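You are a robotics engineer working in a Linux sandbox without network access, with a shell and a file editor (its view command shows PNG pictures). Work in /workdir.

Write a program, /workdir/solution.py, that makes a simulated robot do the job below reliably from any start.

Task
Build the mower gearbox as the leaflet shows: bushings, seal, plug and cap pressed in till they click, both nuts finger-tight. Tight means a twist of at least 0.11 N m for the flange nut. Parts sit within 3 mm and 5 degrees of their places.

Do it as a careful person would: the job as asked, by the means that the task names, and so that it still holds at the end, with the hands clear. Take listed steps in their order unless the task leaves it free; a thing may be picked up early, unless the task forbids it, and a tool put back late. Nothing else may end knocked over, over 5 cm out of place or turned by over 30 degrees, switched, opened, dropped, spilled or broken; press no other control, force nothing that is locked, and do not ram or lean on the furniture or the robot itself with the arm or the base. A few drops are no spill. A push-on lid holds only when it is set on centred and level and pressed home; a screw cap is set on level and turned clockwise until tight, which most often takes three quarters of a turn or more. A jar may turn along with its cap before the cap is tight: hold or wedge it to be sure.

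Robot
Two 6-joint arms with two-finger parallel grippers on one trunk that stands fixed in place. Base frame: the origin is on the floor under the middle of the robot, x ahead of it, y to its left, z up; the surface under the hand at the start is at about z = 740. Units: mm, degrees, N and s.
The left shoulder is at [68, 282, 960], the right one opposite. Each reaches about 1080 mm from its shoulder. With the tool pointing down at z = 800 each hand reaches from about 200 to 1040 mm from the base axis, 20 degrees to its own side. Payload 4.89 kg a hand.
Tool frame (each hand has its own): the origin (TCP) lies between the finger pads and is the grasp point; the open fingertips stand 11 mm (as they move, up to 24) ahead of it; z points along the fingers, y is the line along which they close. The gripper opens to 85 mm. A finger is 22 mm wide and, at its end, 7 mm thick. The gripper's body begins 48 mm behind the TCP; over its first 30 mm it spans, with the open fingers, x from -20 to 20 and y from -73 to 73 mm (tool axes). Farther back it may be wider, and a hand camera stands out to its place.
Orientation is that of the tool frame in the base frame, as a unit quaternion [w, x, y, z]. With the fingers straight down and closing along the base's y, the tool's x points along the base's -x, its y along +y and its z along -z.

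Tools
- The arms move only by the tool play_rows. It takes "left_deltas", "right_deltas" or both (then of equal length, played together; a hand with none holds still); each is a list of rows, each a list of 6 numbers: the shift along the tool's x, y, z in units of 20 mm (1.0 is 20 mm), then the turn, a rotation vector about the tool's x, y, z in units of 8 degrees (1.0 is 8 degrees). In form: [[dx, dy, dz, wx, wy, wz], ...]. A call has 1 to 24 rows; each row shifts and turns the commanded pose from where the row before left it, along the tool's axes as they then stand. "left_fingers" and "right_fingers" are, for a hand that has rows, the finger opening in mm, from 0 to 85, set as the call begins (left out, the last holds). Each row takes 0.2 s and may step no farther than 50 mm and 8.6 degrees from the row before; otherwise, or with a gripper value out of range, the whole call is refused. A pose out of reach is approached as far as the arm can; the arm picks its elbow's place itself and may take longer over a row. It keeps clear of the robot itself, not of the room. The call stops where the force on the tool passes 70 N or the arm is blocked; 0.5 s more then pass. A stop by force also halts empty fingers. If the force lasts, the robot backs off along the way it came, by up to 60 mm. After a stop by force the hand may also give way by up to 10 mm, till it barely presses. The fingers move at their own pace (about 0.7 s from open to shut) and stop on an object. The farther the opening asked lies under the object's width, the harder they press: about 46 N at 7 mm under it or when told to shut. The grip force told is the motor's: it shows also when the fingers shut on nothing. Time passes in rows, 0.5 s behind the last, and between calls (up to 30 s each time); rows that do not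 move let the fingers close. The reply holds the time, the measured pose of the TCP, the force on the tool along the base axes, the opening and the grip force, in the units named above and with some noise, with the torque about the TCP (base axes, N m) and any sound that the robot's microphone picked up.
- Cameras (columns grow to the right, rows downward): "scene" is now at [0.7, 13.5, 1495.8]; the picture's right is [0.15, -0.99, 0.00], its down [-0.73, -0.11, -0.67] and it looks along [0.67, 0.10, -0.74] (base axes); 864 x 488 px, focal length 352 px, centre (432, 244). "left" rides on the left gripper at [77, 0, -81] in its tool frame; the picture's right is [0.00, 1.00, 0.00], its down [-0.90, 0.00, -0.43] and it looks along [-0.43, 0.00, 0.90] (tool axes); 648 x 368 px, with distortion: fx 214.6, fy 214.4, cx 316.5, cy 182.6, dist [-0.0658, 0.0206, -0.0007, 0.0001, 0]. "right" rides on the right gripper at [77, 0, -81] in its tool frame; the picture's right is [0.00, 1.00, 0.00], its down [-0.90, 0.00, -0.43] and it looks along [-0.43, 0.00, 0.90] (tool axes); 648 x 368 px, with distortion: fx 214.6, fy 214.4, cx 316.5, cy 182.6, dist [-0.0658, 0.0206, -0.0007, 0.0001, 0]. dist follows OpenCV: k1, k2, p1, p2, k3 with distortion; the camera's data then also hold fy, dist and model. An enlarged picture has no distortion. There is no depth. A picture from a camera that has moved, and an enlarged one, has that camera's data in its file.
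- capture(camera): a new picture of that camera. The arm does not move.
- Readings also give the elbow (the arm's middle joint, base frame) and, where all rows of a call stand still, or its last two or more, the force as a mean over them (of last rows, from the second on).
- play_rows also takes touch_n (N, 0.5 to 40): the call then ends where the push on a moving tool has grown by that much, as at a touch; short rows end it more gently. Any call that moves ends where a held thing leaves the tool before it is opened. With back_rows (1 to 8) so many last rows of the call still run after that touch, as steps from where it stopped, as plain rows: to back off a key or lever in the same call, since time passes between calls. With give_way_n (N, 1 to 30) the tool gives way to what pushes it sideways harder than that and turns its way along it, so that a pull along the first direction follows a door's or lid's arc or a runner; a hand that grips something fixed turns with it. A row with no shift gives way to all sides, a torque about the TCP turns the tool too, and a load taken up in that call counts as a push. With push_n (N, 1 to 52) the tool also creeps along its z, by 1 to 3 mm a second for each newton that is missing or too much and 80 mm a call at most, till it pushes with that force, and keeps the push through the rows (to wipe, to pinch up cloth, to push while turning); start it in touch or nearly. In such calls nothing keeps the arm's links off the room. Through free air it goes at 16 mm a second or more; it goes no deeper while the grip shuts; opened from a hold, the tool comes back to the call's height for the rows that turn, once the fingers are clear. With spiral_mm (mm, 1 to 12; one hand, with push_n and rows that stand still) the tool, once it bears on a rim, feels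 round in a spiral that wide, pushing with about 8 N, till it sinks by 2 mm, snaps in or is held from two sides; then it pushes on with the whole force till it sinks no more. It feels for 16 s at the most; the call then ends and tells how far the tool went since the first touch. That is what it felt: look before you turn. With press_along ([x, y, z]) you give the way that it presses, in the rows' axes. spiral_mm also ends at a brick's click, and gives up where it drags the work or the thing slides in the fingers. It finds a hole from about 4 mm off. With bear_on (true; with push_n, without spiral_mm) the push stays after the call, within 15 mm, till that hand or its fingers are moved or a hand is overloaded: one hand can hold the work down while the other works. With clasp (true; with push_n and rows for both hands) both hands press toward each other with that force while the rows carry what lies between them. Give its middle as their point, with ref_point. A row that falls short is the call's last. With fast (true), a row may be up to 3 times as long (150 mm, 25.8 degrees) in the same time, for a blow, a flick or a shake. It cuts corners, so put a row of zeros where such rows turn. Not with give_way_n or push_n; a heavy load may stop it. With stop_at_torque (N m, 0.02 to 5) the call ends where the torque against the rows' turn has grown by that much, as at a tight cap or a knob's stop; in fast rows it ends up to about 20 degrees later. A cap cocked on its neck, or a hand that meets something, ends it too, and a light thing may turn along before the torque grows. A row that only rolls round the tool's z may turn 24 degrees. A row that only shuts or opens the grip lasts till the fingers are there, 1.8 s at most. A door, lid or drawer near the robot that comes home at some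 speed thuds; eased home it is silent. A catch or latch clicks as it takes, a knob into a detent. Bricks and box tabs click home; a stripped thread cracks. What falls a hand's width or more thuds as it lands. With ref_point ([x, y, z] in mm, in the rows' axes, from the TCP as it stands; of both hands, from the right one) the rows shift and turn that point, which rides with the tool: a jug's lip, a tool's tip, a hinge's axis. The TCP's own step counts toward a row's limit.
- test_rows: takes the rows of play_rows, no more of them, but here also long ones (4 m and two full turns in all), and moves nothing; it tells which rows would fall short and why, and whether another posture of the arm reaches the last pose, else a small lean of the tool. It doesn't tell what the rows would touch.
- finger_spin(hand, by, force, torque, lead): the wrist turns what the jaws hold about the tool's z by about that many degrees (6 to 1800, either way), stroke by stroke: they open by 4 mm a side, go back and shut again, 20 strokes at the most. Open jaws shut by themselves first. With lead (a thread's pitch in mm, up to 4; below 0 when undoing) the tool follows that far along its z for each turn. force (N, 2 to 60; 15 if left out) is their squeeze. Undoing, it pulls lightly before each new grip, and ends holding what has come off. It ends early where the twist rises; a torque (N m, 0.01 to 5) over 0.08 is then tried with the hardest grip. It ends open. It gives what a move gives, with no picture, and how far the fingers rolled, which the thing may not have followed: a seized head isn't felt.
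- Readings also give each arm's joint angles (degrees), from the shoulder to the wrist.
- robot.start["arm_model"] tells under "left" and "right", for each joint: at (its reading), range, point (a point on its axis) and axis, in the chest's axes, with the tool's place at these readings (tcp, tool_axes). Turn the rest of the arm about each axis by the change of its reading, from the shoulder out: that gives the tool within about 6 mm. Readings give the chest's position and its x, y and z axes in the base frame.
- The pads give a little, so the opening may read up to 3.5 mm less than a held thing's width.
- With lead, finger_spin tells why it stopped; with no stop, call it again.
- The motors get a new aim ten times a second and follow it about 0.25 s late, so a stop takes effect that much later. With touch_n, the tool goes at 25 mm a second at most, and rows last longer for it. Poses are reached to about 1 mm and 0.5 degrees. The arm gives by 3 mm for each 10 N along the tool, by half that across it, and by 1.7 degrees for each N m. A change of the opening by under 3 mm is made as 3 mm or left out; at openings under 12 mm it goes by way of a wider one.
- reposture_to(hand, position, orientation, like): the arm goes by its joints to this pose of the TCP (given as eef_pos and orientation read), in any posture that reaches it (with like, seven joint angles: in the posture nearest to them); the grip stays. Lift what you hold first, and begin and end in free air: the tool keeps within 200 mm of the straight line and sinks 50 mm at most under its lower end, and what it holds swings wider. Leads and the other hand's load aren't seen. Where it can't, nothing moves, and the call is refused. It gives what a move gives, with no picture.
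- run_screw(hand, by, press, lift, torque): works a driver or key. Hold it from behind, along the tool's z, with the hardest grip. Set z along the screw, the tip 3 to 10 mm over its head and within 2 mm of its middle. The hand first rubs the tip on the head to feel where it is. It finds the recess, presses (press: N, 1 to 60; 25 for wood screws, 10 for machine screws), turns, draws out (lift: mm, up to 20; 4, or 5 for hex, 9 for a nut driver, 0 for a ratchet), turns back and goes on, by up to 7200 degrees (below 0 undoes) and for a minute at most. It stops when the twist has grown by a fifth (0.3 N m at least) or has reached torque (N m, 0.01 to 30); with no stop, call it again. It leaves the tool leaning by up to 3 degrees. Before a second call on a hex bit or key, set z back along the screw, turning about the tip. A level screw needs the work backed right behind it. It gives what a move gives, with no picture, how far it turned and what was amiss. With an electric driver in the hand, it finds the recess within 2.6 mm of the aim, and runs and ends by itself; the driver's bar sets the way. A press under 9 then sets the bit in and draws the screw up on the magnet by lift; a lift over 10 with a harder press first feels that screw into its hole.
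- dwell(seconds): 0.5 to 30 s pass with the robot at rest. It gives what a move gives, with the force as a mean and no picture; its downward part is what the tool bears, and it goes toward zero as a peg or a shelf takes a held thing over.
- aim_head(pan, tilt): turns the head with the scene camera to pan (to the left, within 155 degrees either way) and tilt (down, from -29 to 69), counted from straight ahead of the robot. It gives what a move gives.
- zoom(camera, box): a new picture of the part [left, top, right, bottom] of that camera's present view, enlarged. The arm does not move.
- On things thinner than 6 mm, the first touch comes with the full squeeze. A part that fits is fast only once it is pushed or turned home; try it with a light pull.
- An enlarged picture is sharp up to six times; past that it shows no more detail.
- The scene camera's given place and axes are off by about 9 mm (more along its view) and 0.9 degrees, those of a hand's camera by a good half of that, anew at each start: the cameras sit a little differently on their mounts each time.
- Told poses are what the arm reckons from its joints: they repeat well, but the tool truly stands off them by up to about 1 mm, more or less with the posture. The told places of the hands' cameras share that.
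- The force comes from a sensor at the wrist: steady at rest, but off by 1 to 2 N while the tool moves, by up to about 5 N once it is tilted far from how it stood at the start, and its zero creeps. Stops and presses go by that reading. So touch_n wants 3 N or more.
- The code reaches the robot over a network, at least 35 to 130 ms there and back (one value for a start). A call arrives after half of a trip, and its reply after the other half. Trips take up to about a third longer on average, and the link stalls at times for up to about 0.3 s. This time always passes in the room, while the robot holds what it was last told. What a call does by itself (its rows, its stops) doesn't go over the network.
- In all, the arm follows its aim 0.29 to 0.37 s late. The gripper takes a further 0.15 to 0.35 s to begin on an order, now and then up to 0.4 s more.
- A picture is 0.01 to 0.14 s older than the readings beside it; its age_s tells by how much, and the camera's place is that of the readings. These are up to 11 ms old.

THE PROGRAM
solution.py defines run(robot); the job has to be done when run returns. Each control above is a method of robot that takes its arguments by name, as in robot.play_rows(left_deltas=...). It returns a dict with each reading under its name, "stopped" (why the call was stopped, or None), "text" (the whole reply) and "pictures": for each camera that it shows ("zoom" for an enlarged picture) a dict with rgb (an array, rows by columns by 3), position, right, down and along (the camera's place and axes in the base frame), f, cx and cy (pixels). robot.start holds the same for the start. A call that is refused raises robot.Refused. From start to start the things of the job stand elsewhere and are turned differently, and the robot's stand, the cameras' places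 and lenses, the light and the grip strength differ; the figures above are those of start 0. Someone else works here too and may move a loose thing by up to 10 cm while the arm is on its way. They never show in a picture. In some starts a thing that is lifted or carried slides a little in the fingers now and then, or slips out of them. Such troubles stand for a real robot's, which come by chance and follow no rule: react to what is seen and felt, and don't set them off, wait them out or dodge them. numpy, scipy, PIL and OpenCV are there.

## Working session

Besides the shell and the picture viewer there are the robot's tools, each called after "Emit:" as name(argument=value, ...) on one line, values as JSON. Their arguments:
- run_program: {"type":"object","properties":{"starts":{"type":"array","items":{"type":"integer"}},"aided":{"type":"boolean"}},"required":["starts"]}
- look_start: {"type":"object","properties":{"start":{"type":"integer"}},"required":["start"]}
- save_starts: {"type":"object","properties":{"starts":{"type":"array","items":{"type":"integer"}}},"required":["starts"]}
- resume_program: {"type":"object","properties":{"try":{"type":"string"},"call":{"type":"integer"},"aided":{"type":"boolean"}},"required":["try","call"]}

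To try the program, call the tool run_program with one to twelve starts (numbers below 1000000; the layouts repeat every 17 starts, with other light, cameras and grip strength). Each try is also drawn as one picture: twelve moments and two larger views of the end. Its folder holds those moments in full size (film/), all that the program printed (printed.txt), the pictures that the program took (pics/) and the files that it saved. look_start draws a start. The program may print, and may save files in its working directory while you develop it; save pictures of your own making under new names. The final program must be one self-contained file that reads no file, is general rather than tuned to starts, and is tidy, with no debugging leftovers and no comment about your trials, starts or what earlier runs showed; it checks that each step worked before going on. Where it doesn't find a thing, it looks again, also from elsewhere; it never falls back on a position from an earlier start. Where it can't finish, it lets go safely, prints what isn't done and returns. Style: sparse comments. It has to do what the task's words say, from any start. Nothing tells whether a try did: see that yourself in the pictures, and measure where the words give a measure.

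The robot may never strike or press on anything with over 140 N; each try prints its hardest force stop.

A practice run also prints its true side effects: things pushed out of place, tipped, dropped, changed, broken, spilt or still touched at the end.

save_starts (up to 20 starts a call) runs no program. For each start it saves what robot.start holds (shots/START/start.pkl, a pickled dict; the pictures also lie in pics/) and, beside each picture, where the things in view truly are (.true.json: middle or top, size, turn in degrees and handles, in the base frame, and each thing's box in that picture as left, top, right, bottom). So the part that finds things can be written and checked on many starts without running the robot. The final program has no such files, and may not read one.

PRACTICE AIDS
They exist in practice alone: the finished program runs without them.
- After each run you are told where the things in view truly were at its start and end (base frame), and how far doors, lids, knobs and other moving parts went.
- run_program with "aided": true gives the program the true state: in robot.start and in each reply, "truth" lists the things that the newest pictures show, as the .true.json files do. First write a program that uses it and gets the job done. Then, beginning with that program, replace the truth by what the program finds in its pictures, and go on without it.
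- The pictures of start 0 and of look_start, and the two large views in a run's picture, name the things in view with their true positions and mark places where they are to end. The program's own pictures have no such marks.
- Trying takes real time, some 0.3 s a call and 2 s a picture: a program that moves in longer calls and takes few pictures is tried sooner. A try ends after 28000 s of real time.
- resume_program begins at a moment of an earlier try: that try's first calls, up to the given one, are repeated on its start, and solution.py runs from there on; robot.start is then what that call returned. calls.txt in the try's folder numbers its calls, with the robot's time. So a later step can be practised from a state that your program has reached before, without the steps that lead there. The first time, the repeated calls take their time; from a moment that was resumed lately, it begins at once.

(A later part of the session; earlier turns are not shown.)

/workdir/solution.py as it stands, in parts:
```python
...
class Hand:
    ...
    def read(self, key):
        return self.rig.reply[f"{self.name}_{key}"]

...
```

View /tmp/p.png

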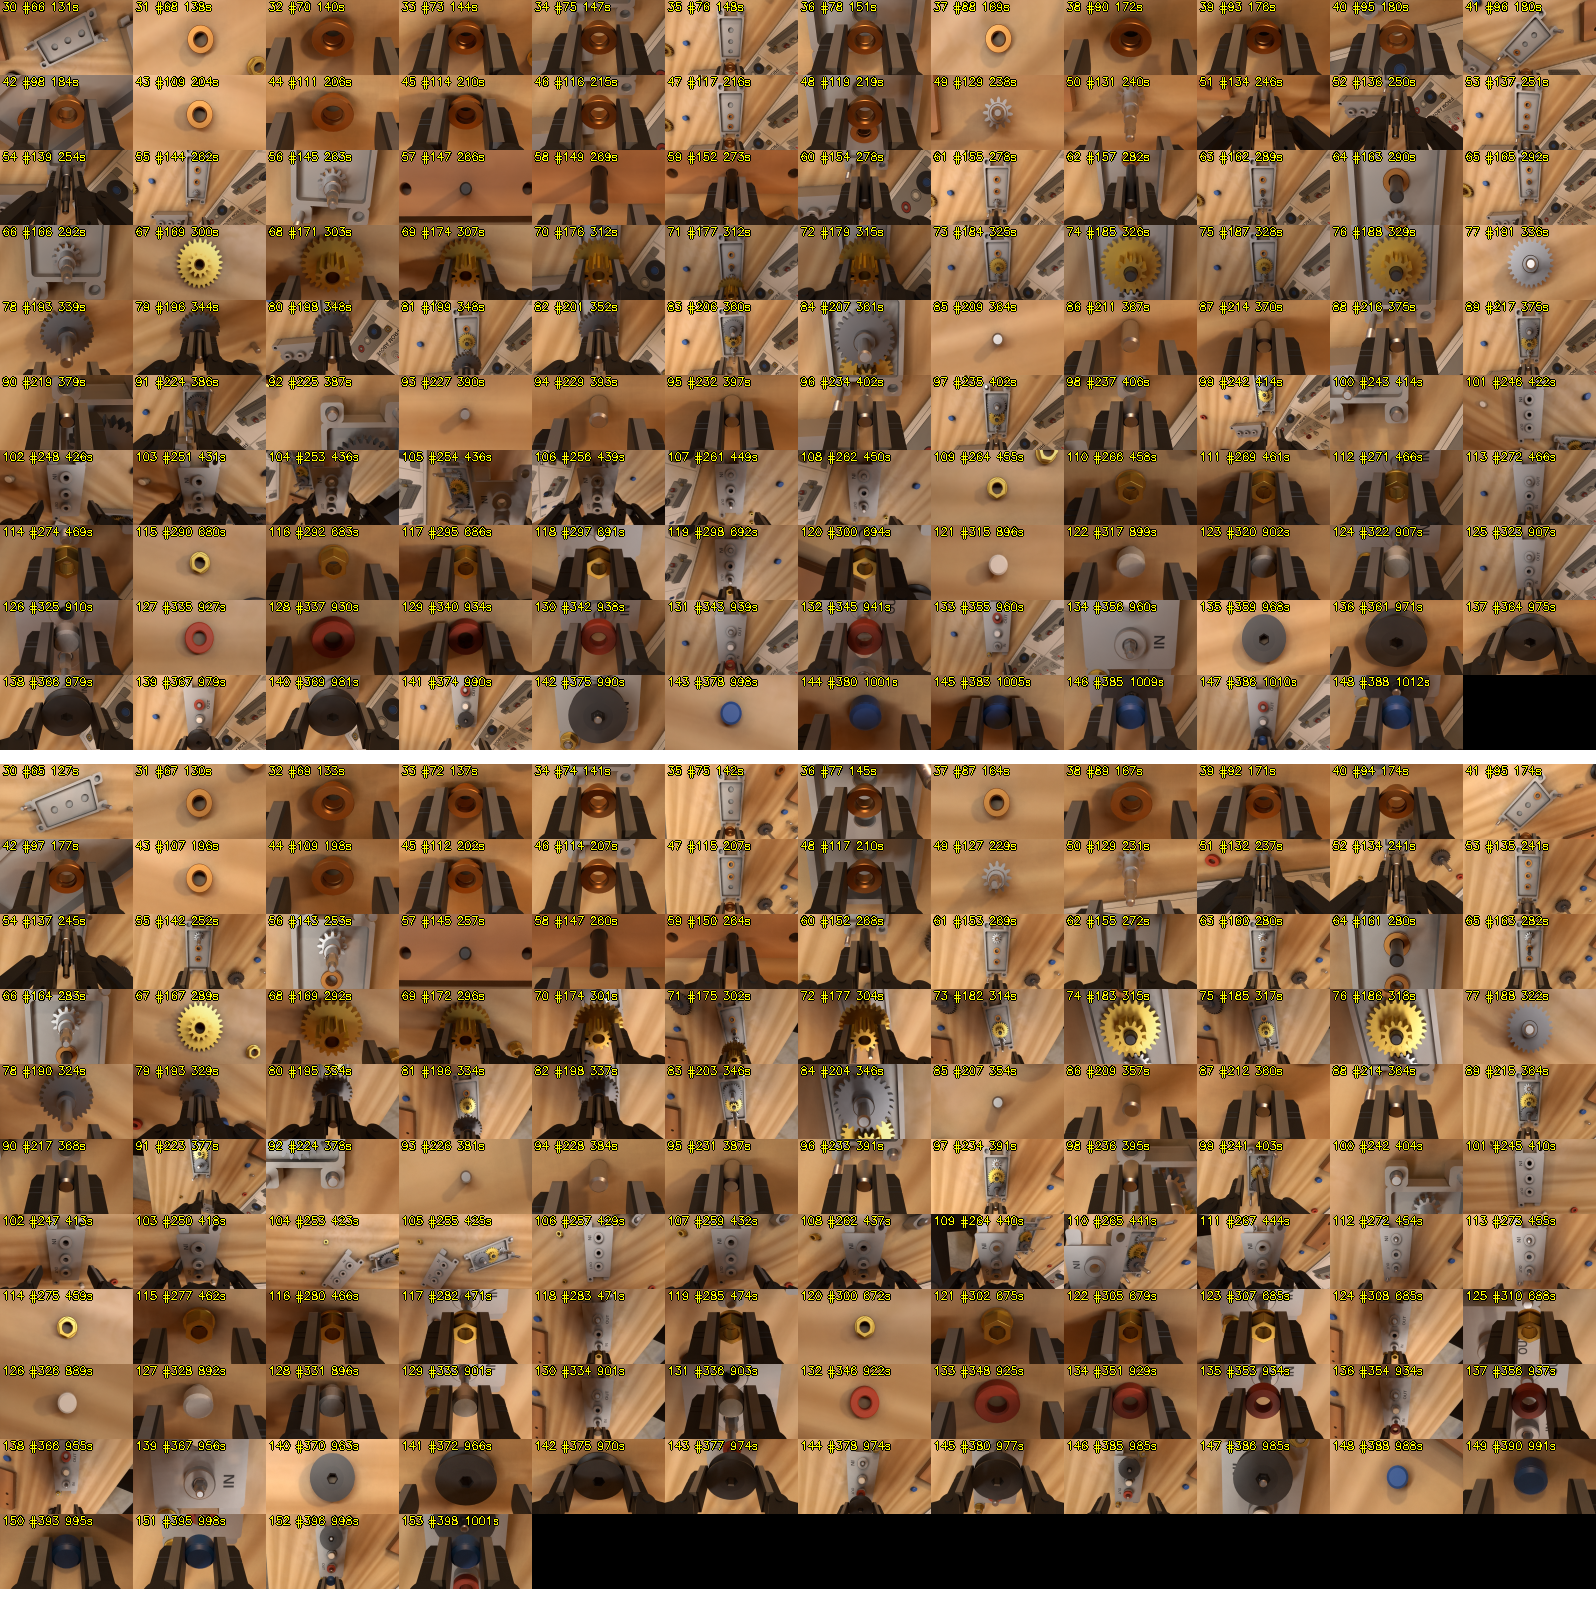

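View /tmp/q.png

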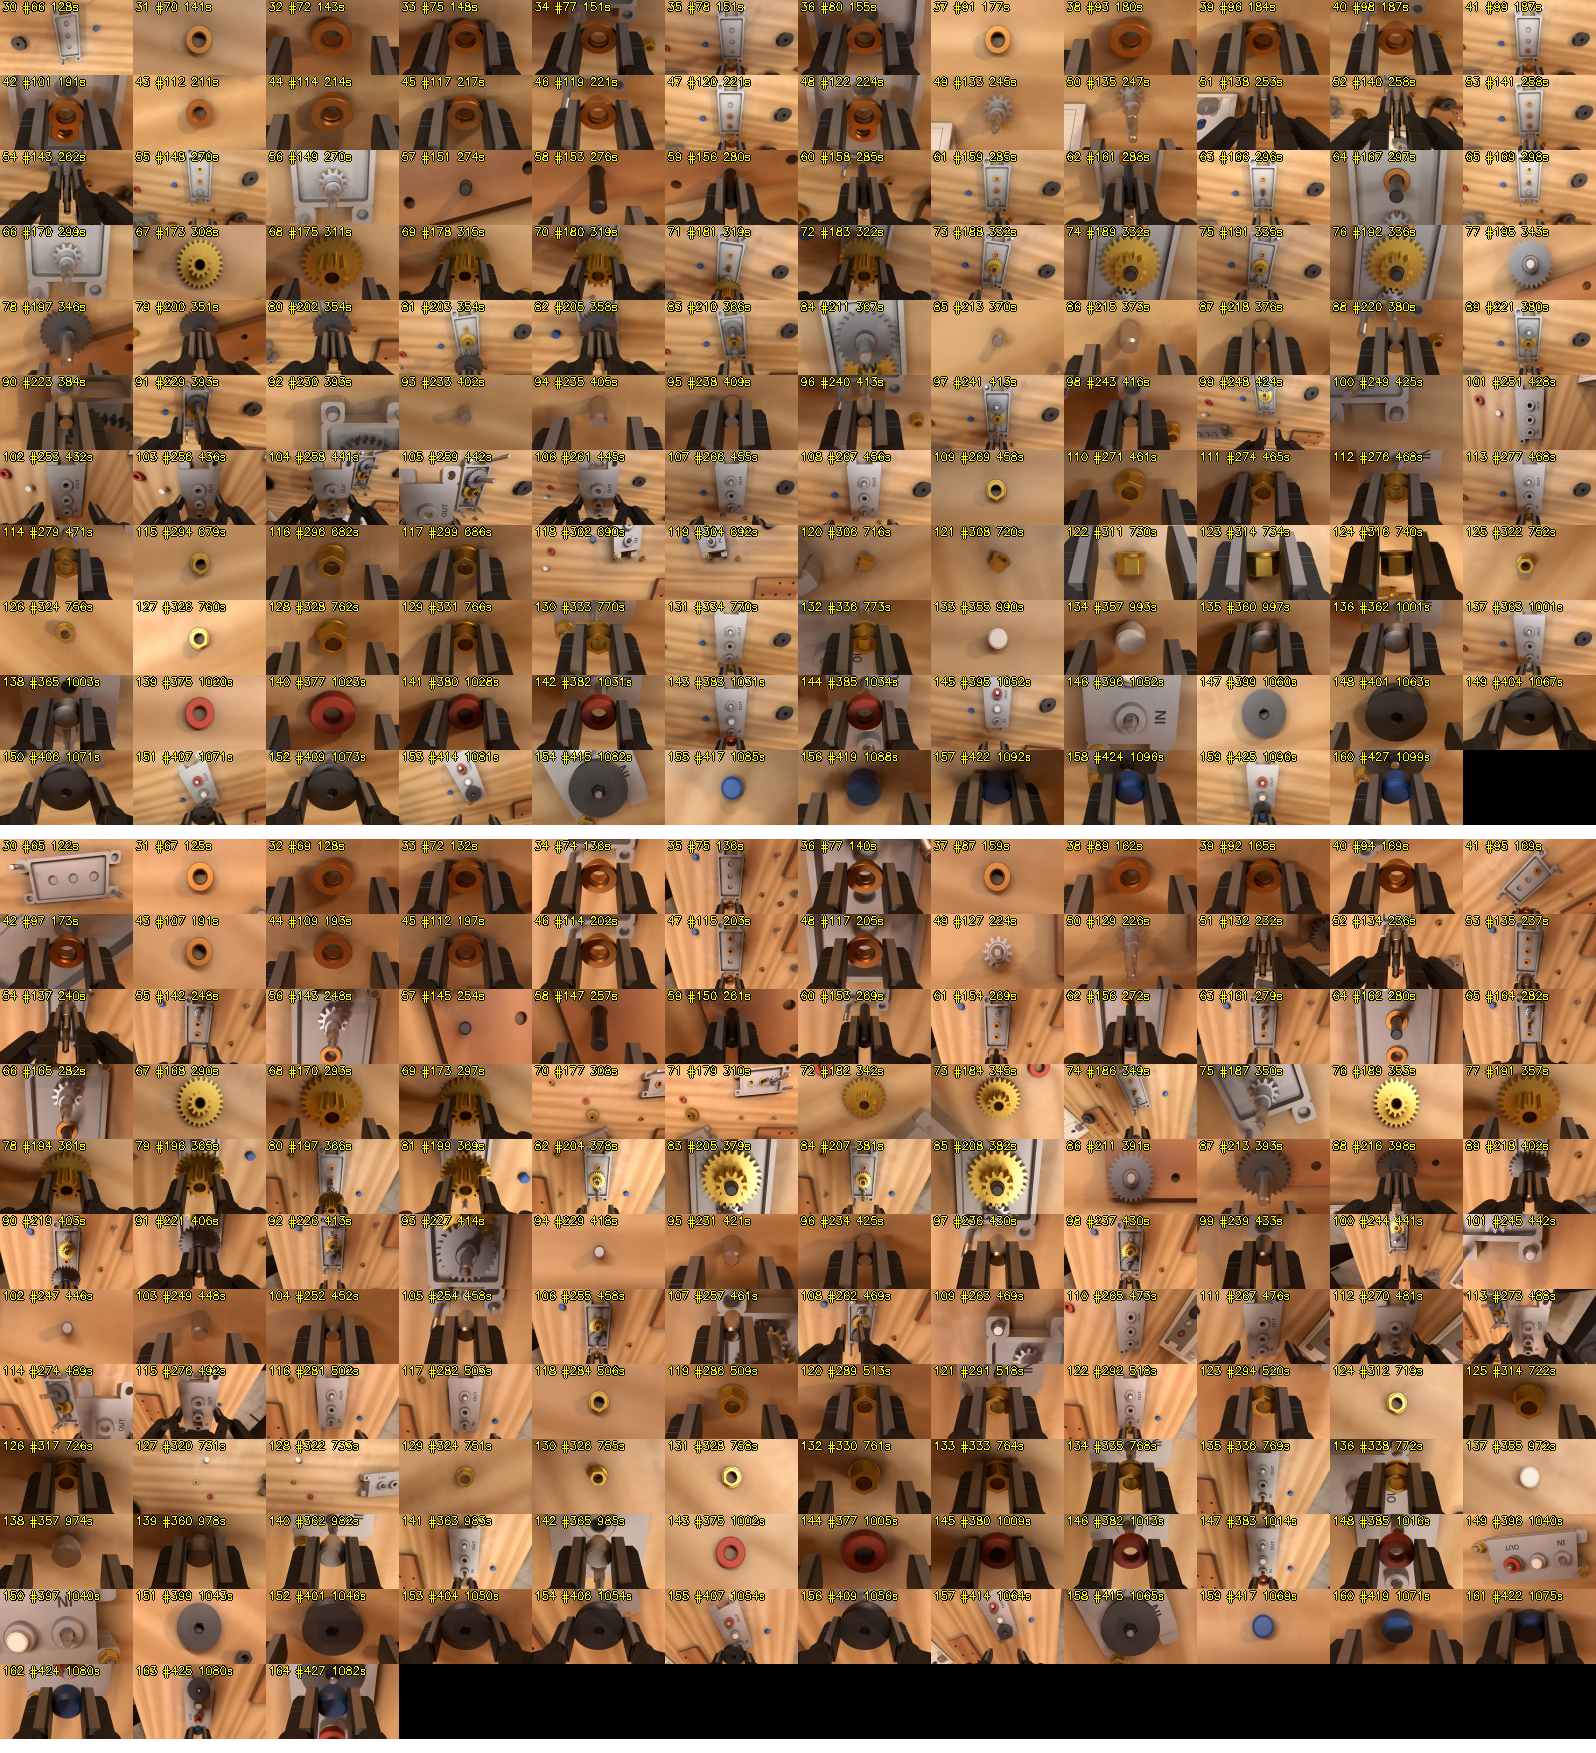

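View /tmp/r.png

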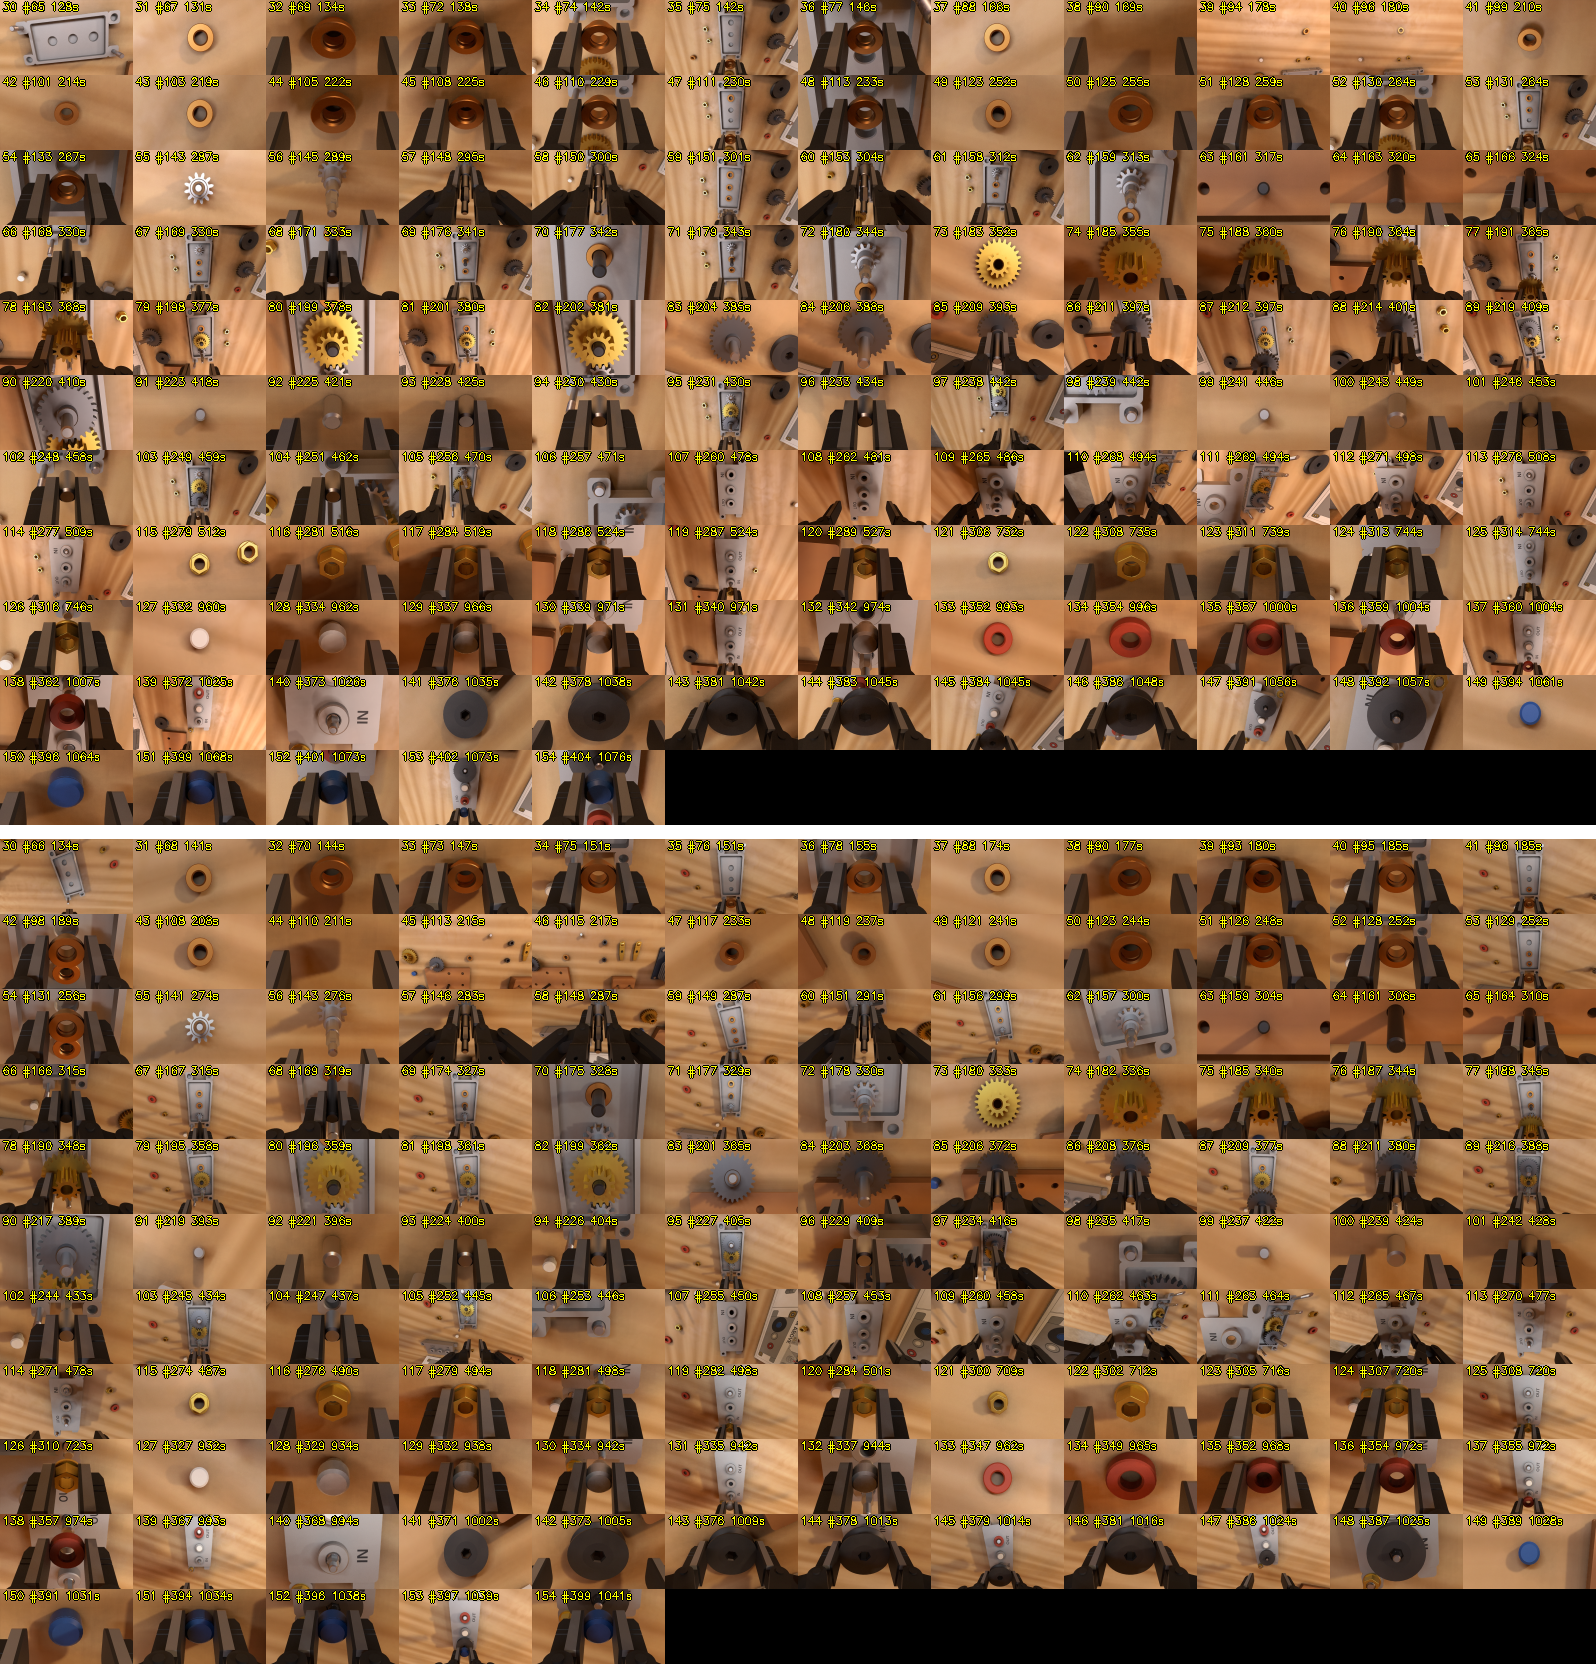

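View /tmp/t.png

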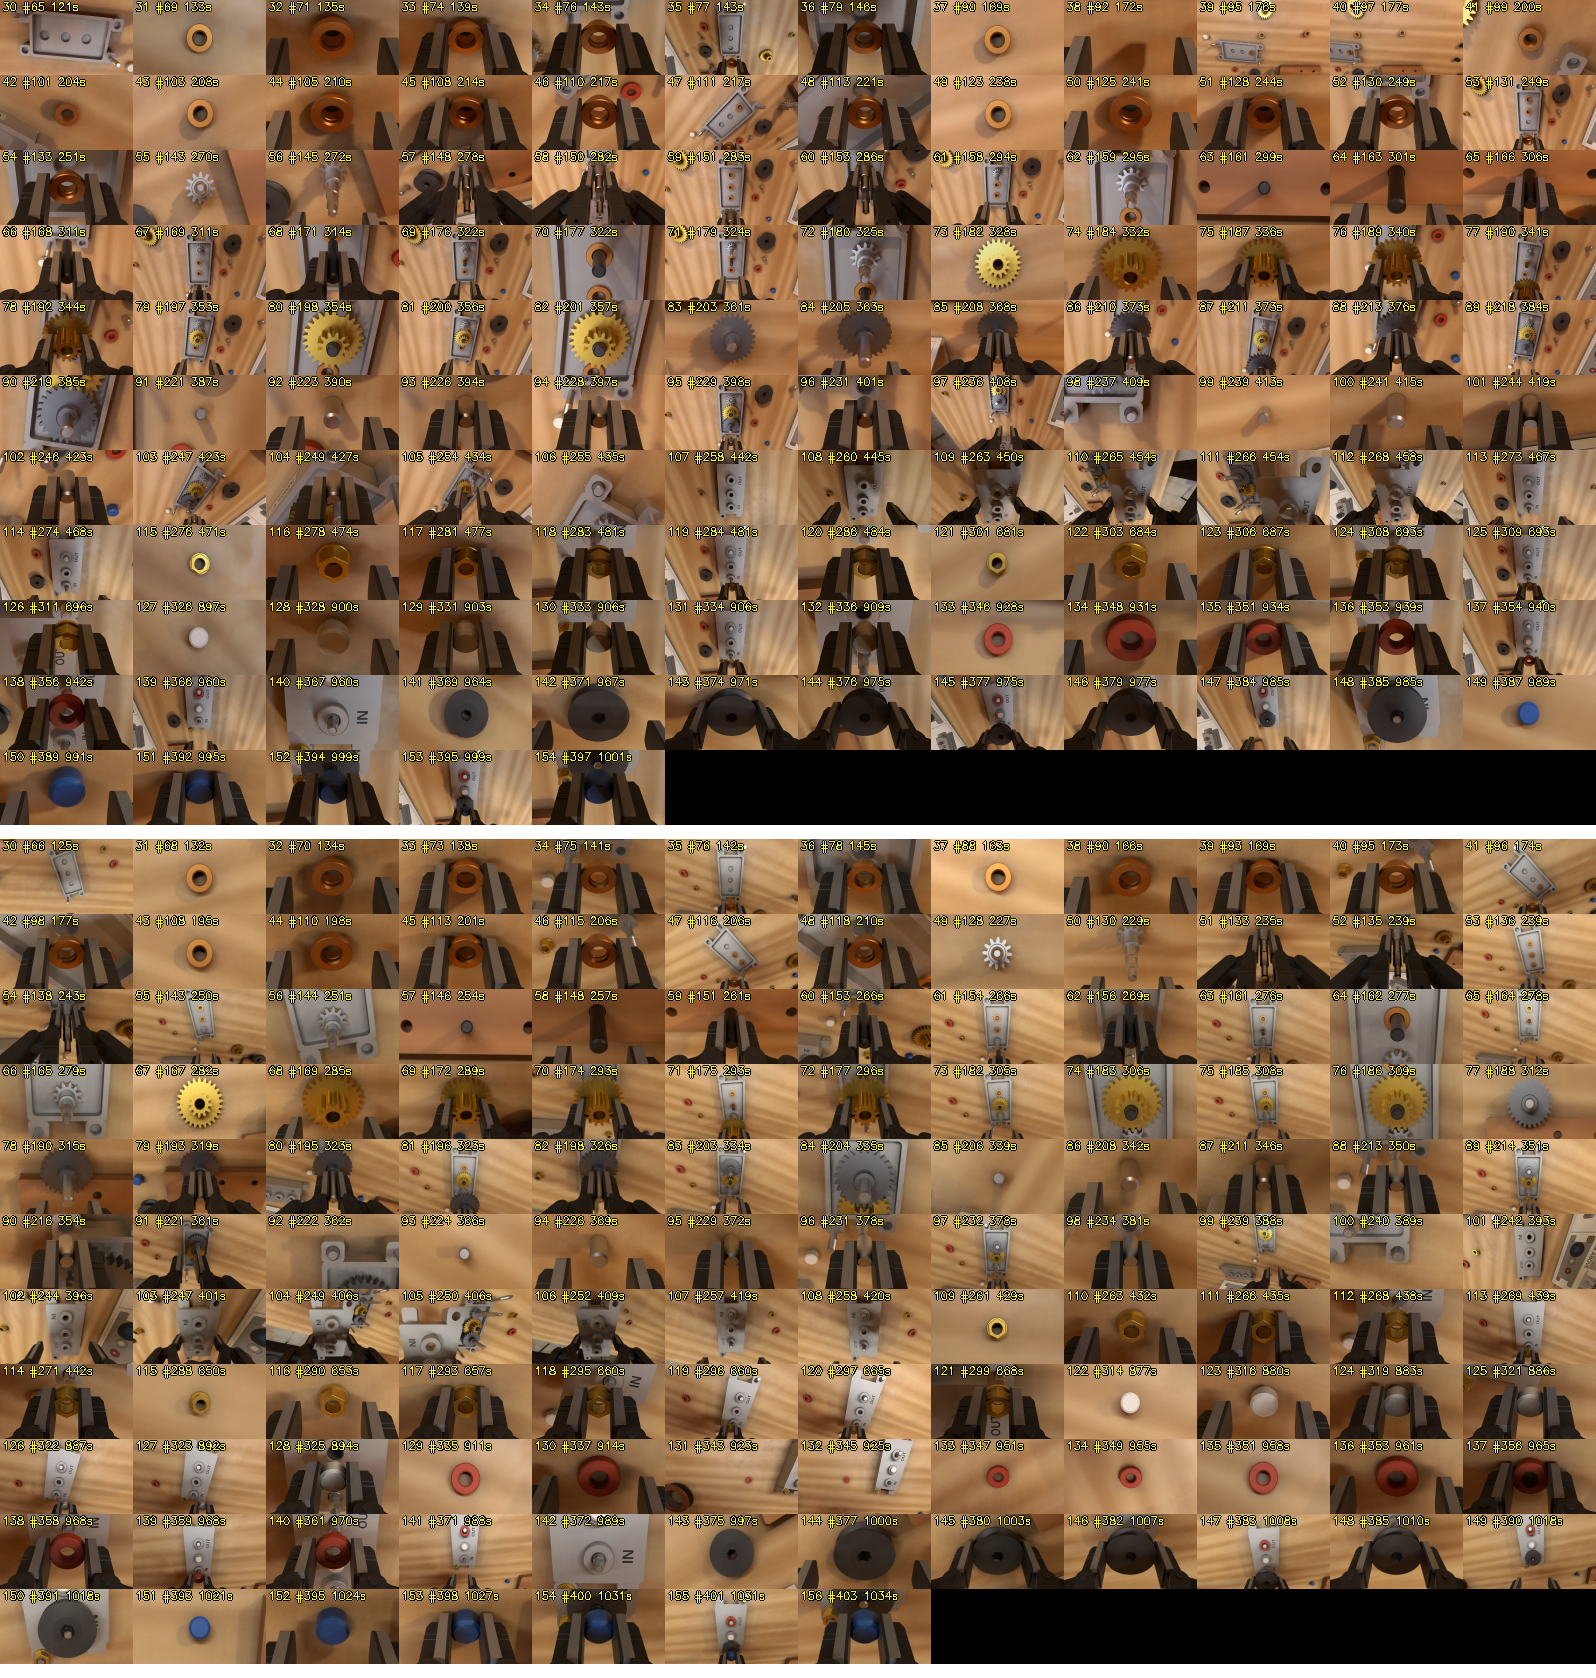

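```bash
cd /workdir; cmp solution.py runs/030_start136/solution.py && cmp solution.py runs/029_start113/solution.py && echo identical; grep -n -E "\bopen\(|pickle|truth|\bnote\(|\bshow\(|traceback|time\.sleep|imwrite|imread" solution.py; grep -n "print(" solution.py; grep -n -E "^(import|from) " solution.py; grep -n "#" solution.py | grep -v -- "-----"; wc -l solution.py
```

```text
identical
2228:        print("The gearbox is built.")
2230:        print(f"Stopped: {trouble}. Not done:", ", ".join(seat.shape.name for seat in builder.open_seats()))
2234:        print(f"The hands are not clear: {trouble}.")
6:from collections import namedtuple
7:from contextlib import suppress
8:from copy import copy
9:from itertools import combinations, product
11:import cv2
12:import numpy as np
13:from numpy.linalg import inv, norm
14:from scipy.optimize import least_squares
15:from scipy.spatial.transform import Rotation
270:# Count; a ring on a top face (radius, height); that face's tint (red, yellow, lightness).
284:# The leans at which a part can come to rest, and the parts that are alike at both ends.
940:        # The camera's told place and the tool's differ by a little; the tool's is the one that counts.
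1224:# Height of the fingertips over the thing's foot; width there; the turns of the hand that suit it.
1236:# The lean from which a part still settles on its foot with ease.
1533:        # The seal has a right way up, though its faces look alike: it keeps the side that it was known to show.
1784:        # The distance from the camera is uncertain; within that much a slide is taken to be straight down.
1878:# Where a part's foot ends up in the case. Then heights over that place: where it can first touch,
1879:# under which it is surely in, and where teeth or flats that do not match would stop it.
2234 solution.py
```

```bash
cd /workdir && wc -l solution.py && python3 -c "import ast;t=ast.parse(open('solution.py').read());print([n.name for n in t.body if isinstance(n,ast.FunctionDef) and n.name=='run'])" && (grep -nE "\bopen\(|np\.load|pickle|imread|imwrite|\"truth\"" solution.py || echo "no file access, no truth")
```

```text
2234 solution.py
['run']
no file access, no truth
```

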